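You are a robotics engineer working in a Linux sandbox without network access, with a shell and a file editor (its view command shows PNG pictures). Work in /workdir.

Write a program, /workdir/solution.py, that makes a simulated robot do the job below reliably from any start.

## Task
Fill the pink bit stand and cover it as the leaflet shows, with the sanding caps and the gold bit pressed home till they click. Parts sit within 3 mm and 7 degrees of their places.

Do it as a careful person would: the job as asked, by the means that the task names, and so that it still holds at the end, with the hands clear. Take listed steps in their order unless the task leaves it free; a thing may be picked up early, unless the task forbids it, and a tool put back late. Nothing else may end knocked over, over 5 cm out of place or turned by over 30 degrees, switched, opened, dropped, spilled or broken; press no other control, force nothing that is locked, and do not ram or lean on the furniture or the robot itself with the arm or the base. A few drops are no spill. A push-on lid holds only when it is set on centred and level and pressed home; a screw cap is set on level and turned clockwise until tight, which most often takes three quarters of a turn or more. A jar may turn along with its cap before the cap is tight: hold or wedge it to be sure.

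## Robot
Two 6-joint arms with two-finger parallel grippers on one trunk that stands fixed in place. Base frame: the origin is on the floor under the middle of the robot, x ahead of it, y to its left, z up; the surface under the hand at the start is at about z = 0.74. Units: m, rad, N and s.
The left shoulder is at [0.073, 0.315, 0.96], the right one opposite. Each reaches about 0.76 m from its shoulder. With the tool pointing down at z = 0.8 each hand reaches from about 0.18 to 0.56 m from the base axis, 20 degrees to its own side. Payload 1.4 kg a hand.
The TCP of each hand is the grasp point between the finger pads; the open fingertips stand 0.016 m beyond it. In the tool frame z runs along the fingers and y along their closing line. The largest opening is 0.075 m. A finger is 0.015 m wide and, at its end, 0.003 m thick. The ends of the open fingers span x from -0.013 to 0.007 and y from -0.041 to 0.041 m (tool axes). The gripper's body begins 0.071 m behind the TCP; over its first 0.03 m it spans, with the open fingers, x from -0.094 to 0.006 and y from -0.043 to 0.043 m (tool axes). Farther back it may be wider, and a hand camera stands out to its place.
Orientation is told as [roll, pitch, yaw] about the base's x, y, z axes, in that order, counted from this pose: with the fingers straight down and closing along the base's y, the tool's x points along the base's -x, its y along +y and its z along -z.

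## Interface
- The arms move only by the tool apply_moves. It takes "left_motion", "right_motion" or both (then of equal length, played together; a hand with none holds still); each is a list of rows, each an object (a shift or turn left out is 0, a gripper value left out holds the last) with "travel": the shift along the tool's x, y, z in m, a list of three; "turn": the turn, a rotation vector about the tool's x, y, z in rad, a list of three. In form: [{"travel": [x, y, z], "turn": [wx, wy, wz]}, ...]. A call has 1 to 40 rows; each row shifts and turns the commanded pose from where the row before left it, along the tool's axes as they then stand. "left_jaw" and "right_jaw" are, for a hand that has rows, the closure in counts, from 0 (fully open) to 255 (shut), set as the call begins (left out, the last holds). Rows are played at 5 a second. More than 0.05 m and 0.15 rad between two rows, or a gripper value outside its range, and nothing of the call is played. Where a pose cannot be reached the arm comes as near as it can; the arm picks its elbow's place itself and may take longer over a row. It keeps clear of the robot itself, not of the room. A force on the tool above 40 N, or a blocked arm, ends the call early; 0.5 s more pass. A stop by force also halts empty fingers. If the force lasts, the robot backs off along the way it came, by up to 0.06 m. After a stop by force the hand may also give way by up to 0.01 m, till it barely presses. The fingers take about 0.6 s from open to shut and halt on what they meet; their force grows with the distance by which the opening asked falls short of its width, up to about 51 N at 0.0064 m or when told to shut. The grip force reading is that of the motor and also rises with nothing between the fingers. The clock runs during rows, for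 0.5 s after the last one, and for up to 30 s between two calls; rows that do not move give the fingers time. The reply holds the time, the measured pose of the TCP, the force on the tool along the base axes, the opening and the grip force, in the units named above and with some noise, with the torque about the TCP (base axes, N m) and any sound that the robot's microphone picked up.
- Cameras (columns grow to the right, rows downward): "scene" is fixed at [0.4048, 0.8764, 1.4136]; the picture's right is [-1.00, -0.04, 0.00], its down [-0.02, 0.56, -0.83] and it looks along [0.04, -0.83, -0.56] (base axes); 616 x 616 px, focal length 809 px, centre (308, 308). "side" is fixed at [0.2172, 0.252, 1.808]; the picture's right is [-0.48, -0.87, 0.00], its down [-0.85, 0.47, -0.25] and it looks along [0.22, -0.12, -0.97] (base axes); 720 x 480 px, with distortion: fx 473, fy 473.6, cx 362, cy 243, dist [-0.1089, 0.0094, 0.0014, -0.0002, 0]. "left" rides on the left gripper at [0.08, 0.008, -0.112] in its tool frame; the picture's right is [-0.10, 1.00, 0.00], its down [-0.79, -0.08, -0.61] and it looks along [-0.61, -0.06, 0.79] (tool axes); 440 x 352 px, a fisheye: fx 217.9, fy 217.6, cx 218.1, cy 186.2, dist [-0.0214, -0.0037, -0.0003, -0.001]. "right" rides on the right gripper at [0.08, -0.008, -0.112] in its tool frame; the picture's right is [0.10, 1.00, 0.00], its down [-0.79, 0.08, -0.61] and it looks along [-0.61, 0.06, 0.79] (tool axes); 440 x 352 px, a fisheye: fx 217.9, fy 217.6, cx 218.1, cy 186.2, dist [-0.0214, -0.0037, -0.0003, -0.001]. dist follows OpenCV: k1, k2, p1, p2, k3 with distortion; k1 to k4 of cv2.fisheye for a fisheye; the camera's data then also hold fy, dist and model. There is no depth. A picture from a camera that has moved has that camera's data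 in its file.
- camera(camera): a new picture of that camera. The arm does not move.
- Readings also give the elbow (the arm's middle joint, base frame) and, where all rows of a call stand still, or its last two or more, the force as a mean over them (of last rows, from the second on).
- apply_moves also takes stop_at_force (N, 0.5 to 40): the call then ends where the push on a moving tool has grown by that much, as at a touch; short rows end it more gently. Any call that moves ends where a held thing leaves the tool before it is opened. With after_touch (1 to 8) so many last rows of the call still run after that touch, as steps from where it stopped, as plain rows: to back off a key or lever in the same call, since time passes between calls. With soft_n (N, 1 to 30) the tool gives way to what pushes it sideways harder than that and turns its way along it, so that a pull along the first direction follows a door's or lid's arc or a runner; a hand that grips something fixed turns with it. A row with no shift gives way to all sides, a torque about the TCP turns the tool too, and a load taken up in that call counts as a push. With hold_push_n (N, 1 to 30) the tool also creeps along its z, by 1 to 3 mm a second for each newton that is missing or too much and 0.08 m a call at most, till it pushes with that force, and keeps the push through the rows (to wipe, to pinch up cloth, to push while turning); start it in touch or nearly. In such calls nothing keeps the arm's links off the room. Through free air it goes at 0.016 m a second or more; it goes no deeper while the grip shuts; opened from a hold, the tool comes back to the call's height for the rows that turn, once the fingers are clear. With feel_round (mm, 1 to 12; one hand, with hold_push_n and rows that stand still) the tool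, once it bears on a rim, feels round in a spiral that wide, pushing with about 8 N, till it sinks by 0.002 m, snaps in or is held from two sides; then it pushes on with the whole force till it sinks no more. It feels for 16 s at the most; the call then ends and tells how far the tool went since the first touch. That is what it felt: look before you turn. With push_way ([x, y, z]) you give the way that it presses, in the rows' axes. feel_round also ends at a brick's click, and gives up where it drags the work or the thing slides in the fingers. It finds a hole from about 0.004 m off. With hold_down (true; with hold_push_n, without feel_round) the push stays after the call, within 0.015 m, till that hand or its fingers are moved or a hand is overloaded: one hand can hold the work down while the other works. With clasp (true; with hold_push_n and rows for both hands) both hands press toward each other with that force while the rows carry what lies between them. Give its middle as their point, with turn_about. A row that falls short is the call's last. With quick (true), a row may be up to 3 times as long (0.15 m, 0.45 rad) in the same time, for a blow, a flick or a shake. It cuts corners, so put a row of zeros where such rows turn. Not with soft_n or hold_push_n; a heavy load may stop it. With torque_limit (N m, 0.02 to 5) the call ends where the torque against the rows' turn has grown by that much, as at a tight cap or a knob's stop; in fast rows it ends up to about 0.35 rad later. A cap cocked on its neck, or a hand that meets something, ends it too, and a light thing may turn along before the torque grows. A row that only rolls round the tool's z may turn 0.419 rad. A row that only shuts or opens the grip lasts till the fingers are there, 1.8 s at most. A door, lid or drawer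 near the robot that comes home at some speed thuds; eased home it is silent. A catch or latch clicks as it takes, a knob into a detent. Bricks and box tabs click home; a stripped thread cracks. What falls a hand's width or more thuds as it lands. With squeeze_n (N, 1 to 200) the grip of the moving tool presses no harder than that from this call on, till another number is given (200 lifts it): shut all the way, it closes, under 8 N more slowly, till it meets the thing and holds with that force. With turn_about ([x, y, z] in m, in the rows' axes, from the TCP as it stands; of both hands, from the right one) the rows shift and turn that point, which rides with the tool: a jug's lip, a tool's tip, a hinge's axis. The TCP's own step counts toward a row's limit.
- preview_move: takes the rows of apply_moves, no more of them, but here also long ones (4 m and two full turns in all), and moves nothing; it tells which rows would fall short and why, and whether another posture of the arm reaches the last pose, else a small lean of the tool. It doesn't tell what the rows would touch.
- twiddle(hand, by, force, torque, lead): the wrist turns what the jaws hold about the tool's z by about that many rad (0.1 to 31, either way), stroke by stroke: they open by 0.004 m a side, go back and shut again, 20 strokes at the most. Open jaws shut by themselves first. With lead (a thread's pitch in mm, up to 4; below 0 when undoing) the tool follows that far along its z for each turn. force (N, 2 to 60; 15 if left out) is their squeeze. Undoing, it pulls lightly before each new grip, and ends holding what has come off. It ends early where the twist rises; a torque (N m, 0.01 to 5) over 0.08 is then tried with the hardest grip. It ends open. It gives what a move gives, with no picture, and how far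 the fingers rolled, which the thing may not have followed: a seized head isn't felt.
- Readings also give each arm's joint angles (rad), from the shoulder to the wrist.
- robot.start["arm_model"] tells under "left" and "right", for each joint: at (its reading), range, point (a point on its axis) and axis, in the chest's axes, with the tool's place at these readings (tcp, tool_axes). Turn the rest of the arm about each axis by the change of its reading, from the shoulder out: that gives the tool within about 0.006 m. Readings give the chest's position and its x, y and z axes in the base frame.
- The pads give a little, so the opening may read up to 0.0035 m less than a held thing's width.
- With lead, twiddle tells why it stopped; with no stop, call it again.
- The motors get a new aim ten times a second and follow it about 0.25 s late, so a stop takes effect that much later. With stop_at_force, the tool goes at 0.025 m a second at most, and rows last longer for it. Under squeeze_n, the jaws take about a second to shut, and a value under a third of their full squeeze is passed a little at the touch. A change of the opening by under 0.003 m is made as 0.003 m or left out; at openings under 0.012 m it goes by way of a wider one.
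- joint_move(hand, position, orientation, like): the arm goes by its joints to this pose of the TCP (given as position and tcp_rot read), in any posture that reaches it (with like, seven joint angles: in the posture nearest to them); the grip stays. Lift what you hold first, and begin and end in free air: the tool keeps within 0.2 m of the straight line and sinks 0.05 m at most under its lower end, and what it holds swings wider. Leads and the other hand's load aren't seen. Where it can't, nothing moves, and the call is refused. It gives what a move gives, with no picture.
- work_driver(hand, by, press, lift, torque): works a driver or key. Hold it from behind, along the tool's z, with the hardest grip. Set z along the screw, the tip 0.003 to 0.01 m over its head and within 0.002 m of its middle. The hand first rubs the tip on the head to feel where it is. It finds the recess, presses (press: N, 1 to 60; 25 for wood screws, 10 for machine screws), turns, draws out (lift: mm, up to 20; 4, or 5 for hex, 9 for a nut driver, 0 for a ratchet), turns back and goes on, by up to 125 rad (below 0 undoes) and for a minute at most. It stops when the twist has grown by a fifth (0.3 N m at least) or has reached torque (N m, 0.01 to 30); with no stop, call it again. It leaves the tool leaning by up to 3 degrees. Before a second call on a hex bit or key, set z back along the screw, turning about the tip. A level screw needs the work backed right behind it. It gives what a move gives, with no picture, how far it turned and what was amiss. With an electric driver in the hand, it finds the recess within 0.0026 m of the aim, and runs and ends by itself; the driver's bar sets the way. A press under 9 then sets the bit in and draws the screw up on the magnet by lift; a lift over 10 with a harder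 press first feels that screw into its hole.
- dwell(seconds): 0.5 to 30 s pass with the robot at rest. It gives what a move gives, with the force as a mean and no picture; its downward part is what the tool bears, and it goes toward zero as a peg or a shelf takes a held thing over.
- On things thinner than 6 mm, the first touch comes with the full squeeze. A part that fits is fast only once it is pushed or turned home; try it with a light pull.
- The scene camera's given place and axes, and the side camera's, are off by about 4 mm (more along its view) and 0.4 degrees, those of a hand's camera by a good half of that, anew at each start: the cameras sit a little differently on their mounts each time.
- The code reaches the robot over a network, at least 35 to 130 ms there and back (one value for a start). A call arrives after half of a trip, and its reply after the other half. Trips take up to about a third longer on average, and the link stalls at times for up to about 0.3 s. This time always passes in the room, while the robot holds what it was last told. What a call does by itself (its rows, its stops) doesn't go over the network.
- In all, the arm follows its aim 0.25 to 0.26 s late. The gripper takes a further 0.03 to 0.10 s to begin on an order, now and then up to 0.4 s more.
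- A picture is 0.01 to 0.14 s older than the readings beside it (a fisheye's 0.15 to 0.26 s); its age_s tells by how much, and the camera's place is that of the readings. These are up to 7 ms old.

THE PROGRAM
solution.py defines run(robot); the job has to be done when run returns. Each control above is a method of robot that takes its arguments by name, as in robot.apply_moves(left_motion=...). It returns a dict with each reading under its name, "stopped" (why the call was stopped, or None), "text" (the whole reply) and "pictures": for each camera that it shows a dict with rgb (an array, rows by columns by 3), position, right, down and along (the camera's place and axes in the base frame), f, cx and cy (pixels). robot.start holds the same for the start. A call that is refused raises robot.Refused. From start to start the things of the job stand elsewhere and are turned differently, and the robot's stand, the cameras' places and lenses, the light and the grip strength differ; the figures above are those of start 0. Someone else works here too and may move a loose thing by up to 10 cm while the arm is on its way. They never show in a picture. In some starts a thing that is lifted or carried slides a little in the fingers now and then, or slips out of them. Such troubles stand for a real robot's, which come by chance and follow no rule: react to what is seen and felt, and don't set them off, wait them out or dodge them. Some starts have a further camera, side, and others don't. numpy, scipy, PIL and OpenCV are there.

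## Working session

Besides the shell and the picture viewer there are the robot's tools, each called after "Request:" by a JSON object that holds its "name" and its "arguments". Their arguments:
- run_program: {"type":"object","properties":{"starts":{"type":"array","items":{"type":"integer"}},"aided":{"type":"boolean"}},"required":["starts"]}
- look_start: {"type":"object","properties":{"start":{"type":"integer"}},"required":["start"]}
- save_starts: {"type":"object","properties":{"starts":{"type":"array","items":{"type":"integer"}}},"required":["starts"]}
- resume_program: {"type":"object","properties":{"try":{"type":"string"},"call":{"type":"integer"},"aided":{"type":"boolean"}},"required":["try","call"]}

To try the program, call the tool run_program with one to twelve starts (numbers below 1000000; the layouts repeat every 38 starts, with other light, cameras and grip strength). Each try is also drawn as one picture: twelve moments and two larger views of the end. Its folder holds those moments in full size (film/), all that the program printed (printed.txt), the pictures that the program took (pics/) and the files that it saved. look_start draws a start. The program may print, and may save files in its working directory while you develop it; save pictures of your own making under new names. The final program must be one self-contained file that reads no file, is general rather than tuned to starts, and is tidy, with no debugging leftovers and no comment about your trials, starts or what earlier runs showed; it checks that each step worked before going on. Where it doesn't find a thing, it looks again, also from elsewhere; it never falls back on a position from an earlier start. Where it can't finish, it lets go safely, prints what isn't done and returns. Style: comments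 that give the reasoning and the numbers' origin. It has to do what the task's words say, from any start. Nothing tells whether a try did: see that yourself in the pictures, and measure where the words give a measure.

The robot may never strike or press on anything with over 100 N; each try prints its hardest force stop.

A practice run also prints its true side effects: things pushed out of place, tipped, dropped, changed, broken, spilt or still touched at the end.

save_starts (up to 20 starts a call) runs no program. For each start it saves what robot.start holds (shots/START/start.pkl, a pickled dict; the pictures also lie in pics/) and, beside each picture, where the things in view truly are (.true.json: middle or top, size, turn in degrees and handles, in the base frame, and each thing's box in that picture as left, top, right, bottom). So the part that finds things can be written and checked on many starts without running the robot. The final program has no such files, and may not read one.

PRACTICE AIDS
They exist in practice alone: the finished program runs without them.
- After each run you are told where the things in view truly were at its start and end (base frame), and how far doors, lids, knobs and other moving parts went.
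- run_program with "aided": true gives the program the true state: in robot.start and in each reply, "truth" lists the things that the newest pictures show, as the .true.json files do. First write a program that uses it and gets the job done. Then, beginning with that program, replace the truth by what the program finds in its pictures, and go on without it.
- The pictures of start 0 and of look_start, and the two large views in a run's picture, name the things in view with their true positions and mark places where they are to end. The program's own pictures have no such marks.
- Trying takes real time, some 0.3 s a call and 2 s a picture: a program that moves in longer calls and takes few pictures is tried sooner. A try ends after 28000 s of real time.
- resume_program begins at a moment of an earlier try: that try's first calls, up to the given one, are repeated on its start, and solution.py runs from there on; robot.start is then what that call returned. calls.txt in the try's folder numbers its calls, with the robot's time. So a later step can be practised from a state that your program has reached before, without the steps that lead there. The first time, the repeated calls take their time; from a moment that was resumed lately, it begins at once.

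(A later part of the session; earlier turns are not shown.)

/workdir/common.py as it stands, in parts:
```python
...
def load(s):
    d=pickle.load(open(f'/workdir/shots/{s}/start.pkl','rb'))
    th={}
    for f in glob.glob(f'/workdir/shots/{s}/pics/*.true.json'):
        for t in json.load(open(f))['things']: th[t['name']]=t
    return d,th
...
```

View /workdir/view/a.png

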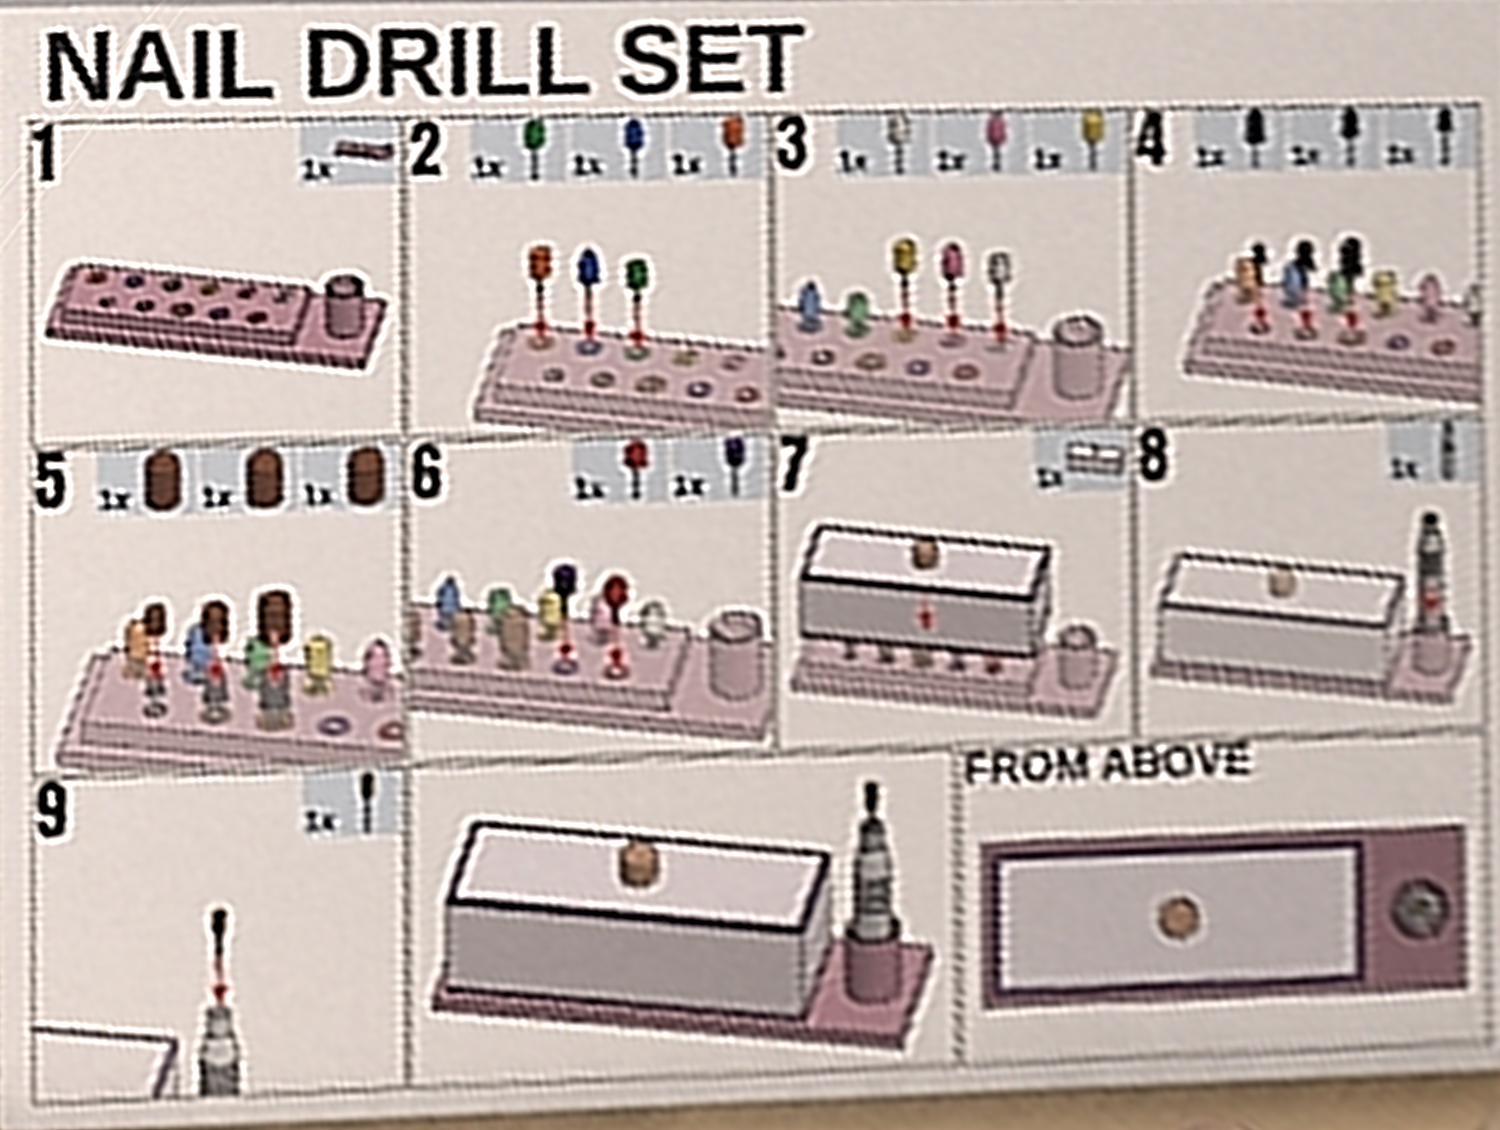

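```bash
cd /workdir; cat > kin.py <<'E'
import numpy as np
from scipy.spatial.transform import Rotation as Rot
R0=np.diag([-1.,1,-1])
def rod(v):
    t=np.sqrt(v@v)
    if t<1e-12: return np.eye(3)
    k=v/t; K=np.array([[0,-k[2],k[1]],[k[2],0,-k[0]],[-k[1],k[0],0]])
    return np.eye(3)+np.sin(t)*K+(1-np.cos(t))*K@K
def logr(R): return Rot.from_matrix(R).as_rotvec()
def T(R,p):
    M=np.eye(4);M[:3,:3]=R;M[:3,3]=p;return M
def pose(r,h):
    return T(Rot.from_euler('xyz',r[h+'_tcp_rot']).as_matrix()@R0,r[h+'_position'])
def ori(yaw=0,pitch=0,roll=0):
    return Rot.from_euler('xyz',np.radians([roll,pitch,yaw])).as_matrix()@R0
J=[0,1,3,4,5,6]
class Kin:
    def __init__(s,start,h):
        m=start['arm_model'][h]; c=np.array(start['chest position'])
        s.q0=np.array(m['at'])[J]; s.lim=np.array(m['range'])[J]
        s.pt=np.array(m['point'])[J]+c; s.ax=np.array(m['axis'])[J]; s.ax/=np.linalg.norm(s.ax,axis=1)[:,None]
        A=np.array(m['tool_axes']).T
        s.T0=T(Rot.from_matrix(A).as_matrix(),np.array(m['tcp'])+c)
    def fk(s,q,jac=False):
        R=np.eye(3);p=np.zeros(3);A=[];P=[]
        for i in range(6):
            A.append(R@s.ax[i]);P.append(R@s.pt[i]+p)
            Ri=rod(s.ax[i]*(q[i]-s.q0[i])); p=p+R@(s.pt[i]-Ri@s.pt[i]); R=R@Ri
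        M=T(R,p)@s.T0
        if not jac: return M
        A=np.array(A);P=np.array(P)
        return M,np.vstack([np.cross(A,M[:3,3]-P).T,A.T]),P,A
    def ik(s,M,q):
        q=np.array(q,float)
        for i in range(60):
            C,Jm,_,_=s.fk(q,True)
            e=np.r_[M[:3,3]-C[:3,3],0.2*logr(M[:3,:3]@C[:3,:3].T)]
            if e@e<1e-12: break
            Jm[3:]*=0.2
            dq=np.linalg.solve(Jm.T@Jm+1e-5*np.eye(6),Jm.T@e)
            q=np.clip(q+dq*min(1,0.4/np.abs(dq).max()),s.lim[:,0],s.lim[:,1])
        return q,np.sqrt(e@e)
E
python3 -c "
from kin import *; from common import *
np.set_printoptions(precision=4,suppress=True,linewidth=150)
d,_=load(0)
for h in('left','right'):
    k=Kin(d,h)
    for s in range(1,6):
        e,_=load(s); M=k.fk(np.array(e['arm_model'][h]['at'])[J]); P=pose(e,h)
        print(h,(M[:3,3]-P[:3,3])*1000,np.degrees(logr(M[:3,:3]@P[:3,:3].T)),e['chest position'])
    M,_,P,A=k.fk(np.array([0,0,np.pi/2,np.pi/2,np.pi/2,0]),True); print(M,P,A,sep='\n')
k=Kin(d,'left')
for z in (0.75,0.79,0.88,0.95):
  for r in np.arange(0.15,0.8,0.05):
    ok=[p for p in range(-90,50,5) if k.ik(T(ori(pitch=p),[0.06+r,0.3,z]),[0,0.5,1.3,1,1.57,0])[1]<1e-4]
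    print(z,round(r,2),(ok[0],ok[-1]) if ok else None,end=' | ')
  print()
"
```

```text
left [-0.1044 -0.0244  0.3176] [ 0.0316  0.0207 -0.0651] [0.0002, 0.0, 0.96]
left [-0.1362  0.0108  0.1706] [ 0.0251 -0.0167  0.0821] [-0.0001, -0.0001, 0.9602]
left [-0.0218 -0.2093  0.236 ] [-0.0351  0.0105 -0.0425] [0.0002, 0.0001, 0.96]
left [-0.023  -0.1446  0.1017] [ 0.022   0.0424 -0.0521] [0.0001, 0.0001, 0.9601]
left [-0.3571 -0.3601  0.3012] [-0.0508  0.0059  0.033 ] [0.0001, -0.0001, 0.9601]
[[-1.     -0.0001  0.      0.2808]
 [-0.0001  1.     -0.      0.3   ]
 [-0.     -0.     -1.      1.0438]
 [ 0.      0.      0.      1.    ]]
[[0.0598 0.3    0.9192]
 [0.0798 0.3    0.9601]
 [0.0798 0.3    1.2241]
 [0.3248 0.3    1.2841]
 [0.3643 0.3    1.2102]
 [0.3248 0.3    1.1748]]
[[ 0.      0.     -1.    ]
 [-0.      1.      0.    ]
 [-0.      1.      0.    ]
 [-0.      1.     -0.    ]
 [ 1.      0.      0.0001]
 [-0.0001  0.0001  1.    ]]
right [-0.2468  0.1513 -0.0079] [-0.0053  0.0279  0.0013] [0.0002, 0.0, 0.96]
right [-0.1407  0.09    0.026 ] [-0.0572  0.0249  0.001 ] [-0.0001, -0.0001, 0.9602]
right [-0.2497  0.0588  0.1738] [-0.0482  0.0352  0.0104] [0.0002, 0.0001, 0.96]
right [-0.1864 -0.3068  0.1739] [-0.0309  0.0299 -0.0433] [0.0001, 0.0001, 0.9601]
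right [-0.1544  0.1665 -0.0004] [ 0.0154  0.0213 -0.0483] [0.0001, -0.0001, 0.9601]
[[-1.     -0.0001 -0.      0.2809]
 [-0.0001  1.      0.0001 -0.3   ]
 [ 0.      0.0001 -1.      1.0438]
 [ 0.      0.      0.      1.    ]]
[[ 0.0598 -0.3     0.9192]
 [ 0.0798 -0.2999  0.9601]
 [ 0.0798 -0.3     1.2241]
 [ 0.3248 -0.3     1.2841]
 [ 0.3643 -0.3     1.2101]
 [ 0.3249 -0.3     1.1748]]
[[ 0.      0.      1.    ]
 [-0.0001  1.      0.    ]
 [-0.0001  1.      0.    ]
 [-0.0001  1.      0.    ]
 [-1.     -0.      0.    ]
 [-0.      0.0001 -1.    ]]
0.75 0.15 (-20, 45) | 0.75 0.2 (-30, 45) | 0.75 0.25 (-45, 45) | 0.75 0.3 (-55, 40) | 0.75 0.35 (-60, 30) | 0.75 0.4 (-65, 20) | 0.75 0.45 (-70, 10) | 0.75 0.5 (-75, -5) | 0.75 0.55 (-85, -15) | 0.75 0.6 (-90, -30) | 0.75 0.65 (-90, -40) | 0.75 0.7 (-90, -55) | 0.75 0.75 (-85, -85) | 
0.79 0.15 (-25, 45) | 0.79 0.2 (-35, 45) | 0.79 0.25 (-45, 45) | 0.79 0.3 (-60, 35) | 0.79 0.35 (-65, 25) | 0.79 0.4 (-70, 15) | 0.79 0.45 (-75, 5) | 0.79 0.5 (-80, -5) | 0.79 0.55 (-85, -15) | 0.79 0.6 (-90, -30) | 0.79 0.65 (-90, -40) | 0.79 0.7 (-90, -55) | 0.79 0.75 (-90, -75) | 
0.88 0.15 (-50, 45) | 0.88 0.2 (-55, 45) | 0.88 0.25 (-60, 35) | 0.88 0.3 (-65, 25) | 0.88 0.35 (-80, 20) | 0.88 0.4 (-80, 10) | 0.88 0.45 (-85, 0) | 0.88 0.5 (-90, -10) | 0.88 0.55 (-90, -20) | 0.88 0.6 (-90, -35) | 0.88 0.65 (-90, -45) | 0.88 0.7 (-90, -60) | 0.88 0.75 (-90, -75) | 
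0.95 0.15 (-55, 30) | 0.95 0.2 (-70, 25) | 0.95 0.25 (-75, 20) | 0.95 0.3 (-80, 15) | 0.95 0.35 (-90, 5) | 0.95 0.4 (-90, 0) | 0.95 0.45 (-90, -10) | 0.95 0.5 (-90, -20) | 0.95 0.55 (-90, -30) | 0.95 0.6 (-90, -40) | 0.95 0.65 (-90, -50) | 0.95 0.7 (-90, -60) | 0.95 0.75 (-90, -80) | 
```

```bash
cd /workdir; cat > dev.py <<'E'
import sys,time,pickle
sys.path.insert(0,'/workdir')
from kin import *
np.set_printoptions(precision=4,suppress=True,linewidth=170)
BASE={'left':np.array([0.06,0.3]),'right':np.array([0.06,-0.3])}
def rad(h,p,pitch=0,spin=0,roll=0):
    p=np.array(p,float); a=np.degrees(np.arctan2(*(p[:2]-BASE[h])[::-1]))
    return T(ori(yaw=a,pitch=pitch,roll=roll)@rod(np.array([0,0,-np.radians(spin)])),p)
class Dev:
    def __init__(s,robot):
        s.robot=robot; s.r=robot.start; s.log=[]
        s.cmd={h:pose(s.r,h) for h in BASE}
        s.kin={h:Kin(pickle.load(open('/workdir/shots/0/start.pkl','rb')),h) for h in BASE}
        s.q={h:np.array(s.r[h+'_joint angles'])[J] for h in BASE}
    def rows(s,h,Ms,**kw):
        rows=[];C=s.cmd[h]
        for M in Ms:
            rows.append({'travel':(C[:3,:3].T@(M[:3,3]-C[:3,3])).tolist(),'turn':logr(C[:3,:3].T@M[:3,:3]).tolist()}); C=M
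        r=s.robot.apply_moves(**{h+'_motion':rows},**kw)
        s.cmd[h]=C; s.r=r
        s.q[h]=s.kin[h].ik(C,s.q[h])[0]
        s.log.append(('move',h,C,s.q[h].copy(),r))
        return r
    def go(s,h,M,hold=1,step=0.03,pr=True,**kw):
        C=s.cmd[h]; rv=logr(C[:3,:3].T@M[:3,:3]); d=M[:3,3]-C[:3,3]
        n=int(max(np.linalg.norm(d)/step,np.linalg.norm(rv)/0.12))+1
        Ms=[T(C[:3,:3]@rod(rv*i/n),C[:3,3]+d*i/n) for i in range(1,n+1)]
        q=s.q[h]
        for m in Ms:
            q,e=s.kin[h].ik(m,q)
            if e>1e-4: print('UNREACHABLE',h,M[:3,3],q); return None
        s.q[h]=q
        r=s.rows(h,Ms+[M]*hold,**kw)
        P=pose(r,h)
        if pr: print('go',h,M[:3,3],'err',((P[:3,3]-M[:3,3])*1e3).round(1),np.degrees(logr(P[:3,:3]@M[:3,:3].T)).round(2),r['stopped'],'F',r[h+'_contact_force'],'op',r[h+'_opening'],r[h+'_grip_force'],'t',r['time_s'])
        return r
    def cam(s,c):
        r=s.robot.camera(camera=c); s.log.append(('cam',c,r['pictures'][c],s.r,r.get('truth'))); return r['pictures'][c]
    def save(s): pickle.dump(s.log,open('log.pkl','wb'))
E
cat > solution.py <<'E'
import sys; sys.path.insert(0,'/workdir')
from dev import *
def run(robot):
    D=Dev(robot)
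    h='left'
    M=rad(h,[0.36,0.15,0.9],-15)
    D.go(h,M,hold=2)
    for ax in range(3):
        for st in [1]*6+[-1]*12+[1]*6:
            M=M.copy(); M[ax,3]+=st*0.001
            r=D.go(h,M,hold=0,pr=False)
            print(ax,st,((pose(r,h)[:3,3]-[0.36,0.15,0.9])*1e3).round(1),((np.array(r[h+'_joint angles'])[J]-D.q[h])*1e3).round(1),r[h+'_contact_force'])
    for k in range(3):
        r=robot.dwell(seconds=1); print('dwell',pose(r,h)[:3,3])
    rng=np.random.default_rng(0)
    for k in range(30):
        M2=rad(h,np.array([0.36,0.15,0.9])+rng.normal(size=3)*0.01,-15+rng.normal()*3,rng.normal()*3,rng.normal()*3)
        q0=D.q[h].copy()
        r=D.go(h,M2,hold=k%2*2,pr=False)
        print(k%2,((D.q[h]-q0)*1e3).round(0),((np.array(r[h+'_joint angles'])[J]-D.q[h])*1e3).round(1))
    D.save()
E
```

```text
(no output)
```

Request:
{"name": "run_program", "arguments": {"starts": [0]}}

```text
start 0: the program ran to its end; ended at 96 s after 106 calls; force stops 0; side effects: none; picture: runs/005_start0/film.png
truly, at the start (base frame, m): bit stand middle [0.443, 0.093, 0.765], turned -1.0 degrees; orange polisher middle [0.497, 0.296, 0.767], turned -113.0 degrees; blue polisher middle [0.522, 0.288, 0.769], turned -90.0 degrees; green polisher middle [0.561, 0.182, 0.746], turned 166.0 degrees; yellow polisher middle [0.427, 0.305, 0.747], turned -155.0 degrees; pink polisher middle [0.573, 0.3, 0.746], turned 165.0 degrees; white polisher middle [0.563, 0.233, 0.746], turned -2.0 degrees; small mandrel middle [0.522, 0.224, 0.765], turned -90.0 degrees; medium mandrel middle [0.383, 0.268, 0.746], turned -136.0 degrees; large mandrel middle [0.561, 0.27, 0.75], turned 101.0 degrees; purple brush bit middle [0.522, 0.256, 0.767], turned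 -90.0 degrees; red felt bit middle [0.458, 0.224, 0.766], turned -90.0 degrees; drill handpiece middle [0.576, -0.154, 0.799], turned -90.0 degrees; clear dust cover middle [0.517, -0.259, 0.783], turned -169.0 degrees; small sanding cap middle [0.422, 0.19, 0.751], turned 180.0 degrees; medium sanding cap middle [0.422, 0.28, 0.755], turned -90.0 degrees
truly, at the end (base frame, m): bit stand middle [0.443, 0.093, 0.765], turned -1.0 degrees; orange polisher middle [0.497, 0.296, 0.767], turned -113.0 degrees; blue polisher middle [0.522, 0.288, 0.769], turned -90.0 degrees; green polisher middle [0.561, 0.182, 0.746], turned 166.0 degrees; yellow polisher middle [0.427, 0.305, 0.747], turned -155.0 degrees; pink polisher middle [0.573, 0.3, 0.746], turned 165.0 degrees; white polisher middle [0.563, 0.233, 0.746], turned -2.0 degrees; small mandrel middle [0.522, 0.224, 0.765], turned -90.0 degrees; medium mandrel middle [0.383, 0.268, 0.746], turned -136.0 degrees; large mandrel middle [0.561, 0.27, 0.75], turned 101.0 degrees; purple brush bit middle [0.522, 0.256, 0.767], turned -90.0 degrees; red felt bit middle [0.458, 0.224, 0.766], turned -90.0 degrees; drill handpiece middle [0.576, -0.154, 0.799], turned -90.0 degrees; clear dust cover middle [0.517, -0.259, 0.783], turned -169.0 degrees; small sanding cap middle [0.422, 0.19, 0.751], turned 180.0 degrees; medium sanding cap middle [0.422, 0.28, 0.755], turned -90.0 degrees
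.3 -5.7  9.  -7.1 -1.7  2.4] [1.2, -0.2, -1.1]
2 1 [ 0.1  0.  -3.2] [-0.3 -4.5  5.7 -6.  -1.7  2.4] [-0.9, 0.5, -1.7]
2 1 [-0.5 -0.5 -2. ] [ 0.7 -4.3  5.4 -5.9 -1.7  2.4] [4.7, -2.1, -0.8]
2 1 [ 0.3  0.  -1.3] [-0.3 -3.2  6.2 -6.8 -1.7  2.4] [0.4, -0.7, -3.2]
2 1 [ 0.3 -0.1 -0.6] [-0.3 -2.   5.9 -8.7 -1.7  2.4] [-0.8, 1.0, -2.2]
dwell [0.3603 0.1498 0.8995]
dwell [0.3597 0.1498 0.9   ]
dwell [0.3597 0.1498 0.9   ]
0 [ 15.   4. -32.  33.  22. -15.] [-2.1 -6.4  5.9 -7.1 -2.9  1.9]
1 [ -51.  -24.   93. -141.  -18.  -12.] [ 2.  -3.5  2.   3.   6.4  3.9]
0 [ 70. -68.  99.  -3. -22.  -6.] [-3.5 -2.2  2.7  1.  -2.7 -3.4]
1 [ -54.  149. -235.  196.   39.   11.] [-1.2 -4.3  3.8 -3.1 -3.7 -5.8]
0 [  15.  -65.  116. -171.   -7.    6.] [-2.  -2.  -0.4  3.7  0.1 -0.1]
1 [ 33.   1. -33. 108.   6.  34.] [ 1.4 -3.3  2.8 -3.8  0.9 -1.4]
0 [ 32.  47. -97. 103.  67. -39.] [ 1.6 -1.7 -0.5  0.4 -2.5  4.2]
1 [ -57.  -27.   59. -126.   26.  135.] [-1.7 -2.6  3.2  0.8 -3.3 -2.8]
0 [-43. -36.  44. -59. -74. -99.] [ 0.9 -2.   3.2  0.6  5.5  0.4]
1 [ 38.  -3.  -9. 111. -77. -87.] [-1.9 -3.6  4.8 -6.8 -0.   1.4]
0 [ 30. -13. -34. -16.  21.  80.] [-1.1 -0.7  3.4 -0.7 -2.6 -1.1]
1 [ -65.  -38.  103. -155.   59.   11.] [-2.4 -2.1 -0.8  1.8 -6.1 -3.1]
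0 [  69.   38. -101.  110.   16.  -27.] [ 0.9 -7.4  4.3 -5.1 -1.   2.7]
1 [-114.  -25.   92.  -31. -123.  -38.] [ 0.9 -6.5  5.7 -2.4  2.2  3.9]
0 [132.  64. -97. 137. 163.  55.] [ 2.1 -6.1  4.4 -3.4 -1.6 -3.7]
1 [ -62.  -66.  126. -169.  -36.   29.] [-0.4 -2.5  0.8 -0.   1.5 -4.9]
0 [ 49.  32.   6. -72.  -2.  10.] [ 1.6 -5.1  2.   1.5  0.  -2.5]
1 [ 16. -25. -65.  95. -20. -65.] [-0.3 -2.5  2.7 -1.6  0.9  3.3]
0 [-25. -14.  68.  18. -27.  19.] [ 1.5 -1.9 -1.1  0.4  0.2 -3.6]
1 [   7.  123. -234.  145.   54.   65.] [-1.3 -1.4  4.4 -7.3 -4.9 -3.6]
0 [ -86. -106.  197. -204. -113.  -93.] [ 4.  -0.1  2.4 -0.3  3.1  5. ]
1 [ 80. -38.  68. -10.  66. -15.] [-1.   1.2 -0.5  0.2 -8.4  3.6]
0 [ -48.  128. -186.  167.   46.  133.] [ 6.2 -3.2  3.7 -4.1 -1.  -1.5]
1 [  27. -121.  132.  -45.  -42.  -66.] [ 3.1  0.7  2.7 -3.5  6.4  6.3]
0 [ 32. 119. -46. -99.  43. -37.] [-2.7 -4.   8.4 -5.5 -9.   1.4]
1 [ -76.  -57.   29.    8. -154.  -28.] [ 0.4  0.3  3.2 -4.8  2.2  3.9]
0 [  25.  -57.   96. -141.   69.   54.] [-3.2 -3.8  3.5 -2.2 -7.6 -3.4]
1 [ -13.   46. -195.  275.  -68.  -50.] [  2.9 -10.9  12.8  -8.4   2.5   6.3]
0 [-16.  62. -48. -12. 108.  85.] [-0.6 -4.1  2.7 -2.  -6.  -8.8]
1 [  44.   54.   32.  -35.  -31. -146.] [ 2.  -7.6  7.4 -4.5  4.4  6.1]
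```

```bash
cd /workdir; cat $(ls -d runs/* | tail -1)/printed.txt
```

```text
go left [0.36 0.15 0.9 ] err [ 0.1 -0.2  0.4] [-0.38 -0.14 -0.1 ] None F [-2.8, 1.3, -1.0] op 0.075 0.0 t 3.8
0 1 [ 0.9 -0.3  0.3] [-1.  -5.3  3.9 -5.4 -4.4 -0.3] [-3.4, -0.2, -0.3]
0 1 [ 2.1 -0.9  0.8] [ 0.4 -5.6  4.9 -5.2 -4.   1. ] [-2.8, 1.6, -0.8]
0 1 [ 2.5 -0.4  0. ] [-0.3 -4.8  6.9 -6.  -3.7  1.2] [-3.0, 0.6, -0.9]
0 1 [ 3.3 -1.   0.3] [ 1.  -7.1  8.  -6.8 -3.3  3.5] [-2.5, -0.2, -0.2]
0 1 [ 5.  -1.1  0.4] [ 0.3 -4.3  5.  -5.6 -3.   3.8] [-3.4, 1.5, 0.7]
0 1 [ 6.2 -0.9  0.7] [ 0.6 -6.6  3.1 -4.4 -2.7  5. ] [-3.0, 0.9, -0.3]
0 -1 [ 5.8 -0.8  0.6] [-0.7 -3.3  1.  -3.6 -3.   3.8] [1.8, -1.2, -0.2]
0 -1 [ 4.  -1.3  0.3] [ 1.  -3.1  1.  -2.8 -3.3  2.5] [2.3, -0.9, 0.5]
0 -1 [ 3.1 -0.5 -0.2] [-0.3 -1.8  1.9 -2.  -3.7  1.2] [3.1, -1.2, 0.2]
0 -1 [ 1.7 -0.8 -0.2] [ 0.4 -1.6  2.9 -3.2 -4.   1. ] [3.7, -0.8, 0.4]
0 -1 [ 0.4 -0.2  0. ] [-1.  -4.3  3.9 -2.4 -4.4 -0.3] [2.1, -0.5, 0.8]
0 -1 [ 0.3 -0.2  0. ] [-2.3 -1.  -0.1 -1.7 -4.7 -1.6] [2.7, -1.8, -0.4]
0 -1 [-1.8 -0.1 -0.4] [-0.6 -2.8  4.9 -3.  -5.1 -0.9] [3.0, -1.6, 1.3]
0 -1 [-1.8 -0.2  0.2] [-2.  -2.6  1.  -2.2 -5.4 -2.2] [3.6, -0.5, 0.3]
0 -1 [-3.3 -0.1 -0.3] [-1.3 -1.3  2.  -1.5 -5.8 -1.5] [2.8, -1.1, 0.6]
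0 -1 [-4.8 -0.2 -0.5] [-0.7 -2.1  5.  -3.8 -5.1 -1.8] [2.7, -1.0, 0.3]
0 -1 [-4.8 -0.8  0. ] [-1.1 -1.8  1.1 -1.1 -5.5 -3.1] [2.9, -0.6, 0.9]
0 -1 [-6.3  0.2 -0.3] [-2.4 -2.6  4.2 -2.5 -5.8 -4.5] [2.7, -0.9, 0.2]
0 1 [-6.   0.1 -0.4] [-2.1 -5.8  8.1 -5.1 -5.5 -3.1] [0.0, 0.6, -0.1]
0 1 [-4.6 -0.1  0.3] [-0.7 -5.1  7.  -3.8 -5.1 -1.8] [0.7, -0.1, -1.1]
0 1 [-3.5  0.2  0.1] [-1.3 -6.3  8.  -4.5 -5.8 -0.5] [-1.5, 1.1, -0.5]
0 1 [-2.6 -0.4  0.3] [ 0.  -8.6  8.  -5.2 -4.4  0.8] [-2.8, 1.5, -0.8]
0 1 [-1.5 -0.5  0.5] [-0.6 -7.8  8.9 -6.  -5.1  2.1] [-2.2, 0.3, -1.1]
0 1 [-0.4 -0.5  0.3] [-0.3 -6.   6.9 -6.7 -4.7  2.4] [-2.9, 1.4, -0.8]
1 1 [-0.3 -0.4  0.3] [ 2.4 -4.4  4.9 -6.3 -4.   5. ] [-0.8, 0.0, 0.1]
1 1 [-0.3  0.7  0. ] [ 1.1 -4.8  5.  -6.  -3.3  5.6] [2.0, -2.2, 0.1]
1 1 [ 0.1  2.4 -0.4] [ 0.8 -3.2  5.  -5.6 -2.6  5.2] [2.1, -1.9, 0.2]
1 1 [-0.3  3.1 -0.9] [ 1.4 -1.6  5.  -5.3 -1.9  5.8] [1.4, -2.1, -0.3]
1 1 [-0.5  3.9 -0.3] [ 2.1 -3.   4.1 -4.9 -1.2  6.4] [2.3, -2.6, 0.1]
1 1 [-0.2  5.8 -0.6] [-0.1 -1.5  4.2 -4.6 -0.5  4. ] [2.4, -1.1, -1.5]
1 -1 [-0.4  4.7 -0.7] [ 0.1 -3.   6.1 -4.9 -1.2  1.4] [-0.4, 0.2, -0.3]
1 -1 [-0.9  4.1 -0.7] [-0.6 -4.6  8.  -5.3 -1.9  0.8] [-1.0, 0.7, -0.2]
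1 -1 [-0.4  3.2 -0.4] [ 0.8 -4.2  7.  -5.6 -1.6 -0.8] [-2.8, 2.6, -0.8]
1 -1 [-0.2  1.4  0.2] [ 1.1 -4.8  5.  -6.  -2.3  0.6] [-4.7, 3.4, -1.2]
1 -1 [0.  0.4 0.4] [ 0.4 -4.4  4.9 -4.3 -3.  -0. ] [-5.1, 3.8, -0.9]
1 -1 [ 0.4 -0.6  0.6] [-0.3 -4.   3.9 -4.7 -3.7 -1.6] [-2.3, 1.1, -0.7]
1 -1 [-0.2 -1.9  0.5] [ 0.  -5.7  5.9 -5.1 -4.4 -0.2] [-1.5, 2.0, 0.2]
1 -1 [ 0.2 -2.1  0.6] [-2.6 -7.3  5.9 -5.5 -5.1 -2.7] [-2.7, 2.1, 0.1]
1 -1 [ 0.8 -3.4  1.1] [-2.3 -6.   3.  -4.8 -5.8 -2.3] [-2.1, 1.6, -1.1]
1 -1 [-0.3 -3.9  0.8] [-0.9 -7.6  5.  -5.2 -6.5 -2.9] [-4.1, 3.6, -1.6]
1 -1 [-0.7 -5.2  0. ] [-1.6 -7.3  7.1 -5.6 -5.1 -2.4] [1.4, -0.8, -0.4]
1 -1 [-1.  -6.1  0. ] [ 0.8 -6.9  9.1 -6.  -5.8 -1. ] [-0.9, 1.0, -0.5]
1 1 [-0.6 -5.5  0.4] [-0.6 -5.3  5.1 -5.6 -5.1  1.6] [0.8, -0.4, -0.8]
1 1 [-0.4 -4.9  0.5] [ 1.1 -5.6  5.  -5.2 -4.5  4.1] [2.6, -1.8, -0.3]
1 1 [-0.7 -4.   0.1] [ 1.7 -4.   5.  -4.8 -3.8  4.7] [2.2, -1.4, -0.2]
1 1 [-0.8 -2.4 -0.3] [ 0.4 -4.3  5.9 -4.5 -3.1  4.3] [-6.4, 1.5, -1.4]
1 1 [-0.7 -1.4  0.1] [ 0.  -3.7  5.9 -4.1 -2.4  4.8] [4.3, -3.3, 0.2]
1 1 [-0.7 -0.8  0.5] [ 2.7 -6.   3.9 -1.7 -1.7  5.4] [3.3, -3.4, 0.9]
2 1 [-0.3 -0.7  0.8] [ 0.7 -2.9  4.7 -5.6 -1.7  5.4] [-1.3, 0.3, -1.4]
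2 1 [-0.5 -1.1  1.5] [ 2.7 -3.8  5.5 -7.5 -1.7  5.4] [-0.9, -0.3, -0.9]
2 1 [-0.6 -0.2  2.4] [ 0.7 -4.7  7.3 -6.4 -1.7  3.4] [0.5, -0.1, -1.2]
2 1 [ 0.4 -0.7  3.9] [ 0.7 -1.6  3.1 -5.3 -1.7  3.4] [-0.9, -0.3, -0.5]
2 1 [ 0.5 -0.4  4.6] [-0.3 -2.6  3.9 -5.2 -1.7  2.4] [3.2, -1.7, -1.7]
2 1 [ 0.7 -0.8  4.9] [ 0.7 -1.5  2.8 -7.1 -1.7  3.4] [0.0, 0.1, -1.0]
2 -1 [ 0.7 -0.8  5. ] [ 0.7 -2.6 -0.1 -3.2 -1.7  3.4] [-0.6, -0.5, -1.4]
2 -1 [-0.7  0.1  3.9] [-0.3 -4.6  4.1 -3.3 -1.7  3.4] [1.8, -1.3, 1.2]
2 -1 [-0.2  0.   3.4] [-0.3 -4.7  3.3 -1.4 -1.7  3.4] [0.0, -0.9, 0.1]
2 -1 [-0.8 -0.1  2.7] [-0.3 -5.8  4.5 -0.5 -1.7  3.4] [1.3, 0.2, 0.4]
2 -1 [-0.7  0.2  1.7] [-0.3 -6.9  4.7 -0.6 -1.7  3.4] [3.5, -0.9, 1.0]
2 -1 [-0.2  0.3  1.2] [-0.3 -6.   1.9  0.3 -1.7  2.4] [-0.3, -0.5, 1.3]
2 -1 [-0.8  0.2  0.5] [-0.3 -7.2  3.2  2.2 -1.7  2.4] [0.0, -0.2, 1.5]
2 -1 [-0.5 -0.2 -1.6] [ 0.7 -4.3  3.4 -0.9 -1.7  3.4] [3.1, -1.2, 0.4]
2 -1 [-0.7 -0.2 -2.2] [ 0.7 -5.5  4.7 -0.  -1.7  2.4] [0.8, -0.5, 0.5]
2 -1 [-0.3 -0.2 -3.3] [-0.3 -5.7  3.  -0.1 -1.7  2.4] [0.6, -1.4, 0.8]
2 -1 [-0.5  0.3 -4.1] [-0.3 -6.9  2.3 -1.2 -1.7  2.4] [-4.7, 1.3, 0.8]
2 -1 [-0.7  0.1 -5.2] [-0.3 -8.1  4.6 -0.3 -1.7  2.4] [2.0, -1.9, 1.2]
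2 1 [-0.7  0.2 -5.2] [-0.3 -6.9  7.3 -4.2 -1.7  2.4] [0.0, -0.6, -0.1]
2 1 [-1.   0.2 -4.8] [-0.3 -5.7  9.  -7.1 -1.7  2.4] [1.2, -0.2, -1.1]
2 1 [ 0.1  0.  -3.2] [-0.3 -4.5  5.7 -6.  -1.7  2.4] [-0.9, 0.5, -1.7]
2 1 [-0.5 -0.5 -2. ] [ 0.7 -4.3  5.4 -5.9 -1.7  2.4] [4.7, -2.1, -0.8]
2 1 [ 0.3  0.  -1.3] [-0.3 -3.2  6.2 -6.8 -1.7  2.4] [0.4, -0.7, -3.2]
2 1 [ 0.3 -0.1 -0.6] [-0.3 -2.   5.9 -8.7 -1.7  2.4] [-0.8, 1.0, -2.2]
dwell [0.3603 0.1498 0.8995]
dwell [0.3597 0.1498 0.9   ]
dwell [0.3597 0.1498 0.9   ]
0 [ 15.   4. -32.  33.  22. -15.] [-2.1 -6.4  5.9 -7.1 -2.9  1.9]
1 [ -51.  -24.   93. -141.  -18.  -12.] [ 2.  -3.5  2.   3.   6.4  3.9]
0 [ 70. -68.  99.  -3. -22.  -6.] [-3.5 -2.2  2.7  1.  -2.7 -3.4]
1 [ -54.  149. -235.  196.   39.   11.] [-1.2 -4.3  3.8 -3.1 -3.7 -5.8]
0 [  15.  -65.  116. -171.   -7.    6.] [-2.  -2.  -0.4  3.7  0.1 -0.1]
1 [ 33.   1. -33. 108.   6.  34.] [ 1.4 -3.3  2.8 -3.8  0.9 -1.4]
0 [ 32.  47. -97. 103.  67. -39.] [ 1.6 -1.7 -0.5  0.4 -2.5  4.2]
1 [ -57.  -27.   59. -126.   26.  135.] [-1.7 -2.6  3.2  0.8 -3.3 -2.8]
0 [-43. -36.  44. -59. -74. -99.] [ 0.9 -2.   3.2  0.6  5.5  0.4]
1 [ 38.  -3.  -9. 111. -77. -87.] [-1.9 -3.6  4.8 -6.8 -0.   1.4]
0 [ 30. -13. -34. -16.  21.  80.] [-1.1 -0.7  3.4 -0.7 -2.6 -1.1]
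1 [ -65.  -38.  103. -155.   59.   11.] [-2.4 -2.1 -0.8  1.8 -6.1 -3.1]
0 [  69.   38. -101.  110.   16.  -27.] [ 0.9 -7.4  4.3 -5.1 -1.   2.7]
1 [-114.  -25.   92.  -31. -123.  -38.] [ 0.9 -6.5  5.7 -2.4  2.2  3.9]
0 [132.  64. -97. 137. 163.  55.] [ 2.1 -6.1  4.4 -3.4 -1.6 -3.7]
1 [ -62.  -66.  126. -169.  -36.   29.] [-0.4 -2.5  0.8 -0.   1.5 -4.9]
0 [ 49.  32.   6. -72.  -2.  10.] [ 1.6 -5.1  2.   1.5  0.  -2.5]
1 [ 16. -25. -65.  95. -20. -65.] [-0.3 -2.5  2.7 -1.6  0.9  3.3]
0 [-25. -14.  68.  18. -27.  19.] [ 1.5 -1.9 -1.1  0.4  0.2 -3.6]
1 [   7.  123. -234.  145.   54.   65.] [-1.3 -1.4  4.4 -7.3 -4.9 -3.6]
0 [ -86. -106.  197. -204. -113.  -93.] [ 4.  -0.1  2.4 -0.3  3.1  5. ]
1 [ 80. -38.  68. -10.  66. -15.] [-1.   1.2 -0.5  0.2 -8.4  3.6]
0 [ -48.  128. -186.  167.   46.  133.] [ 6.2 -3.2  3.7 -4.1 -1.  -1.5]
1 [  27. -121.  132.  -45.  -42.  -66.] [ 3.1  0.7  2.7 -3.5  6.4  6.3]
0 [ 32. 119. -46. -99.  43. -37.] [-2.7 -4.   8.4 -5.5 -9.   1.4]
1 [ -76.  -57.   29.    8. -154.  -28.] [ 0.4  0.3  3.2 -4.8  2.2  3.9]
0 [  25.  -57.   96. -141.   69.   54.] [-3.2 -3.8  3.5 -2.2 -7.6 -3.4]
1 [ -13.   46. -195.  275.  -68.  -50.] [  2.9 -10.9  12.8  -8.4   2.5   6.3]
0 [-16.  62. -48. -12. 108.  85.] [-0.6 -4.1  2.7 -2.  -6.  -8.8]
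1 [  44.   54.   32.  -35.  -31. -146.] [ 2.  -7.6  7.4 -4.5  4.4  6.1]
```

```bash
cd /workdir; cat > solution.py <<'E'
import sys; sys.path.insert(0,'/workdir')
from dev import *
def run(robot):
    D=Dev(robot)
    rng=np.random.default_rng(0)
    D.go('right',rad('right',[0.25,-0.35,0.95],0),pr=False)
    D.go('left',rad('left',[0.33,0.25,0.95],-10),pr=False)
    D.cam('scene')
    for h,n in(('left',36),('right',24)):
        k=0
        while k<n:
            p=[rng.uniform(0.33,0.53),rng.uniform(0.02,0.3) if h=='left' else rng.uniform(-0.08,0.1),rng.uniform(0.84,0.92)]
            M=rad(h,p,rng.uniform(-40,5),rng.uniform(-70,70),rng.uniform(-20,20))
            if (M@[0.08,0,-0.112,1])[2]<0.88 or (M@[-0.094,0,-0.08,1])[0]>0.62: continue
            if D.kin[h].ik(M,D.q[h])[1]>1e-4: continue
            if D.go(h,M,hold=2,pr=False) is None: continue
            D.cam(h); k+=1
        D.go(h,rad(h,[0.3,0.3 if h=='left' else -0.3,0.95],-10),pr=False)
    D.go('left',T(ori(roll=-45),[0.33,0.03,0.9]),left_jaw=0)
    D.go('right',T(ori(roll=45),[0.30,-0.06,0.87]),right_jaw=255)
    D.cam('left');D.cam('right')
    for dy,dx,dz,yaw in((0.02,0.0,0.02,0),(0.03,-0.02,0.02,0),(0.03,-0.02,0.02,-30),(0.03,-0.02,0.02,-60)):
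        D.go('right',T(ori(roll=45)@rod(np.array([0,0,np.radians(yaw)])),[0.30+dx,-0.06+dy,0.87+dz]),hold=2)
        D.cam('left');D.cam('right')
    D.cam('scene')
    D.save()
E
```

```text
(no output)
```

Request:
{"name": "run_program", "arguments": {"starts": [0,38,76], "aided": true}}

```text
start 0: the program ran to its end; ended at 198 s after 142 calls; force stops 0; side effects: none; picture: runs/006_start0/film.png
truly, at the start (base frame, m): bit stand middle [0.443, 0.093, 0.765], turned -1.0 degrees; orange polisher middle [0.497, 0.296, 0.767], turned -113.0 degrees; blue polisher middle [0.522, 0.288, 0.769], turned -90.0 degrees; green polisher middle [0.561, 0.182, 0.746], turned 166.0 degrees; yellow polisher middle [0.427, 0.305, 0.747], turned -155.0 degrees; pink polisher middle [0.573, 0.3, 0.746], turned 165.0 degrees; white polisher middle [0.563, 0.233, 0.746], turned -2.0 degrees; small mandrel middle [0.522, 0.224, 0.765], turned -90.0 degrees; medium mandrel middle [0.383, 0.268, 0.746], turned -136.0 degrees; large mandrel middle [0.561, 0.27, 0.75], turned 101.0 degrees; purple brush bit middle [0.522, 0.256, 0.767], turned -90.0 degrees; red felt bit middle [0.458, 0.224, 0.766], turned -90.0 degrees; drill handpiece middle [0.576, -0.154, 0.799], turned -90.0 degrees; clear dust cover middle [0.517, -0.259, 0.783], turned -169.0 degrees; small sanding cap middle [0.422, 0.19, 0.751], turned 180.0 degrees; medium sanding cap middle [0.422, 0.28, 0.755], turned -90.0 degrees
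truly, at the end (base frame, m): bit stand middle [0.443, 0.093, 0.765], turned -1.0 degrees; orange polisher middle [0.497, 0.296, 0.767], turned -113.0 degrees; blue polisher middle [0.522, 0.288, 0.769], turned -90.0 degrees; green polisher middle [0.561, 0.182, 0.746], turned 166.0 degrees; yellow polisher middle [0.427, 0.305, 0.747], turned -155.0 degrees; pink polisher middle [0.573, 0.3, 0.746], turned 165.0 degrees; white polisher middle [0.563, 0.233, 0.746], turned -2.0 degrees; small mandrel middle [0.522, 0.224, 0.765], turned -90.0 degrees; medium mandrel middle [0.383, 0.268, 0.746], turned -136.0 degrees; large mandrel middle [0.561, 0.27, 0.75], turned 101.0 degrees; purple brush bit middle [0.522, 0.256, 0.767], turned -90.0 degrees; red felt bit middle [0.458, 0.224, 0.766], turned -90.0 degrees; drill handpiece middle [0.576, -0.154, 0.799], turned -90.0 degrees; clear dust cover middle [0.517, -0.259, 0.783], turned -169.0 degrees; small sanding cap middle [0.422, 0.19, 0.751], turned 180.0 degrees; medium sanding cap middle [0.422, 0.28, 0.755], turned -90.0 degrees
go left [0.33 0.03 0.9 ] err [0.4 1.1 0.2] [ 0.31 -0.29  0.  ] None F [-5.8, 2.3, 0.0] op 0.075 0.0 t 188.9
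go right [ 0.3  -0.06  0.87] err [-0.5  0.5 -1.5] [-0.25  0.   -0.11] None F [-1.2, -1.1, 1.4] op 0.0 38.5 t 191.5
go right [ 0.3  -0.04  0.89] err [-0.4  1.6 -1.3] [0.09 0.   0.11] None F [0.8, -0.1, -2.3] op 0.0 38.5 t 192.7
go right [ 0.28 -0.03  0.89] err [ 0.1  1.2 -1.5] [0.09 0.11 0.11] None F [2.1, 1.0, -0.1] op 0.0 39.2 t 194.0
go right [ 0.28 -0.03  0.89] err [ 0.4  2.  -1.2] [-0.09 -0.02  0.05] None F [-0.2, -1.7, 0.0] op 0.0 38.6 t 196.1
go right [ 0.28 -0.03  0.89] err [ 0.3  1.5 -1.7] [-0.04  0.05 -0.34] None F [1.5, 2.0, -0.4] op 0.0 38.7 t 198.2

start 38: the program ran to its end; ended at 197 s after 142 calls; force stops 0; side effects: none; picture: runs/006_start38/film.png
truly, at the start (base frame, m): bit stand middle [0.443, 0.093, 0.765], turned -1.0 degrees; orange polisher middle [0.497, 0.296, 0.767], turned -113.0 degrees; blue polisher middle [0.522, 0.288, 0.769], turned -90.0 degrees; green polisher middle [0.561, 0.182, 0.746], turned 166.0 degrees; yellow polisher middle [0.427, 0.305, 0.747], turned -155.0 degrees; pink polisher middle [0.573, 0.3, 0.746], turned 165.0 degrees; white polisher middle [0.563, 0.233, 0.746], turned -2.0 degrees; small mandrel middle [0.522, 0.224, 0.765], turned -90.0 degrees; medium mandrel middle [0.383, 0.268, 0.746], turned -136.0 degrees; large mandrel middle [0.561, 0.27, 0.75], turned 101.0 degrees; purple brush bit middle [0.522, 0.256, 0.767], turned -90.0 degrees; red felt bit middle [0.458, 0.224, 0.766], turned -90.0 degrees; drill handpiece middle [0.576, -0.154, 0.799], turned -90.0 degrees; clear dust cover middle [0.517, -0.259, 0.783], turned -169.0 degrees; small sanding cap middle [0.422, 0.19, 0.751], turned 180.0 degrees; medium sanding cap middle [0.422, 0.28, 0.755], turned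 -90.0 degrees
truly, at the end (base frame, m): bit stand middle [0.443, 0.093, 0.765], turned -1.0 degrees; orange polisher middle [0.497, 0.296, 0.767], turned -113.0 degrees; blue polisher middle [0.522, 0.288, 0.769], turned -90.0 degrees; green polisher middle [0.561, 0.182, 0.746], turned 166.0 degrees; yellow polisher middle [0.427, 0.305, 0.747], turned -155.0 degrees; pink polisher middle [0.573, 0.3, 0.746], turned 165.0 degrees; white polisher middle [0.563, 0.233, 0.746], turned -2.0 degrees; small mandrel middle [0.522, 0.224, 0.765], turned -90.0 degrees; medium mandrel middle [0.383, 0.268, 0.746], turned -136.0 degrees; large mandrel middle [0.561, 0.27, 0.75], turned 101.0 degrees; purple brush bit middle [0.522, 0.256, 0.767], turned -90.0 degrees; red felt bit middle [0.458, 0.224, 0.766], turned -90.0 degrees; drill handpiece middle [0.576, -0.154, 0.799], turned -90.0 degrees; clear dust cover middle [0.517, -0.259, 0.783], turned -169.0 degrees; small sanding cap middle [0.422, 0.19, 0.751], turned 180.0 degrees; medium sanding cap middle [0.422, 0.28, 0.755], turned -90.0 degrees
go left [0.33 0.03 0.9 ] err [1.6 0.  0.2] [ 0.31 -0.23 -0.11] None F [1.0, 0.1, 1.3] op 0.075 0.0 t 187.4
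go right [ 0.3  -0.06  0.87] err [ 1.7  1.4 -1.6] [-0.08 -0.4   0.11] None F [0.2, 0.3, 1.7] op 0.0 39.3 t 190.0
go right [ 0.3  -0.04  0.89] err [ 1.4  1.5 -1.6] [ 0.21 -0.29  0.17] None F [0.6, -0.4, -1.3] op 0.0 39.2 t 191.2
go right [ 0.28 -0.03  0.89] err [ 1.  -0.4 -1.5] [ 0.09 -0.17  0.29] None F [2.8, 0.2, -0.4] op 0.0 39.6 t 192.5
go right [ 0.28 -0.03  0.89] err [ 0.2  0.9 -1.7] [-0.02  0.08 -0.09] None F [3.3, 0.7, 0.0] op 0.0 39.1 t 194.6
go right [ 0.28 -0.03  0.89] err [-0.1  1.2 -1.1] [-0.11 -0.13 -0.08] None F [-1.2, -1.2, -0.9] op 0.0 39.4 t 196.7

start 76: the program ran to its end; ended at 201 s after 142 calls; force stops 0; side effects: none; picture: runs/006_start76/film.png
truly, at the start (base frame, m): bit stand middle [0.443, 0.093, 0.765], turned -1.0 degrees; orange polisher middle [0.497, 0.296, 0.767], turned -113.0 degrees; blue polisher middle [0.522, 0.288, 0.769], turned -90.0 degrees; green polisher middle [0.561, 0.182, 0.746], turned 166.0 degrees; yellow polisher middle [0.427, 0.305, 0.747], turned -155.0 degrees; pink polisher middle [0.573, 0.3, 0.746], turned 165.0 degrees; white polisher middle [0.563, 0.233, 0.746], turned -2.0 degrees; small mandrel middle [0.522, 0.224, 0.765], turned -90.0 degrees; medium mandrel middle [0.383, 0.268, 0.746], turned -136.0 degrees; large mandrel middle [0.561, 0.27, 0.75], turned 101.0 degrees; purple brush bit middle [0.522, 0.256, 0.767], turned -90.0 degrees; red felt bit middle [0.458, 0.224, 0.766], turned -90.0 degrees; drill handpiece middle [0.576, -0.154, 0.799], turned -90.0 degrees; clear dust cover middle [0.517, -0.259, 0.783], turned -169.0 degrees; small sanding cap middle [0.422, 0.19, 0.751], turned 180.0 degrees; medium sanding cap middle [0.422, 0.28, 0.755], turned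 -90.0 degrees
truly, at the end (base frame, m): bit stand middle [0.443, 0.093, 0.765], turned -1.0 degrees; orange polisher middle [0.497, 0.296, 0.767], turned -113.0 degrees; blue polisher middle [0.522, 0.288, 0.769], turned -90.0 degrees; green polisher middle [0.561, 0.182, 0.746], turned 166.0 degrees; yellow polisher middle [0.427, 0.305, 0.747], turned -155.0 degrees; pink polisher middle [0.573, 0.3, 0.746], turned 165.0 degrees; white polisher middle [0.563, 0.233, 0.746], turned -2.0 degrees; small mandrel middle [0.522, 0.224, 0.765], turned -90.0 degrees; medium mandrel middle [0.383, 0.268, 0.746], turned -136.0 degrees; large mandrel middle [0.561, 0.27, 0.75], turned 101.0 degrees; purple brush bit middle [0.522, 0.256, 0.767], turned -90.0 degrees; red felt bit middle [0.458, 0.224, 0.766], turned -90.0 degrees; drill handpiece middle [0.576, -0.154, 0.799], turned -90.0 degrees; clear dust cover middle [0.517, -0.259, 0.783], turned -169.0 degrees; small sanding cap middle [0.422, 0.19, 0.751], turned 180.0 degrees; medium sanding cap middle [0.422, 0.28, 0.755], turned -90.0 degrees
go left [0.33 0.03 0.9 ] err [-0.2  2.8  0.8] [ 0.42 -0.12 -0.29] None F [-3.4, 0.6, -0.4] op 0.0749 0.1 t 190.5
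go right [ 0.3  -0.06  0.87] err [-0.3  0.9 -2.2] [-0.31 -0.23  0.34] None F [-2.7, -1.8, 1.1] op 0.0 38.9 t 193.2
go right [ 0.3  -0.04  0.89] err [-0.6  1.7 -2.8] [ 0.09 -0.11  0.  ] None F [2.3, 0.6, -0.9] op 0.0 39.1 t 194.5
go right [ 0.28 -0.03  0.89] err [-0.1  1.4 -2.7] [-0.02 -0.11 -0.  ] None F [2.6, -0.4, -1.4] op 0.0 39.8 t 195.9
go right [ 0.28 -0.03  0.89] err [-0.1  1.2 -1.7] [ 0.11  0.07 -0.39] None F [2.9, 0.5, -0.5] op 0.0 39.1 t 198.1
go right [ 0.28 -0.03  0.89] err [ 0.4  1.7 -1.3] [ 0.02  0.12 -0.27] None F [4.2, 3.2, -0.9] op 0.0 39.2 t 200.2
```

```bash
cd /workdir; ls -l --time-style=full-iso runs/00[6-9]*/{solution.py,log.pkl}; ls runs/006*/pics | tail -30 | tr '\n' ' '
```

```text
-rw-r--r-- 1 agent agent 35326663 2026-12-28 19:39:05.887565447 +0000 runs/006_start0/log.pkl
-rw-r--r-- 1 agent agent     1294 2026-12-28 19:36:21.570951750 +0000 runs/006_start0/solution.py
-rw-r--r-- 1 agent agent 35326753 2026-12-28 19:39:06.495565466 +0000 runs/006_start38/log.pkl
-rw-r--r-- 1 agent agent     1294 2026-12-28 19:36:21.381300168 +0000 runs/006_start38/solution.py
-rw-r--r-- 1 agent agent 35326943 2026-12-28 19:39:11.987565636 +0000 runs/006_start76/log.pkl
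-rw-r--r-- 1 agent agent     1294 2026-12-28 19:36:21.718417877 +0000 runs/006_start76/solution.py
142_right.json 142_right.png 145_right.json 145_right.png 147_right.json 147_right.png 149_right.json 149_right.png 154_left.json 154_left.png 155_right.json 155_right.png 157_left.json 157_left.png 158_right.json 158_right.png 160_left.json 160_left.png 161_right.json 161_right.png 164_left.json 164_left.png 165_right.json 165_right.png 167_left.json 167_left.png 168_right.json 168_right.png 169_scene.json 169_scene.png 
```

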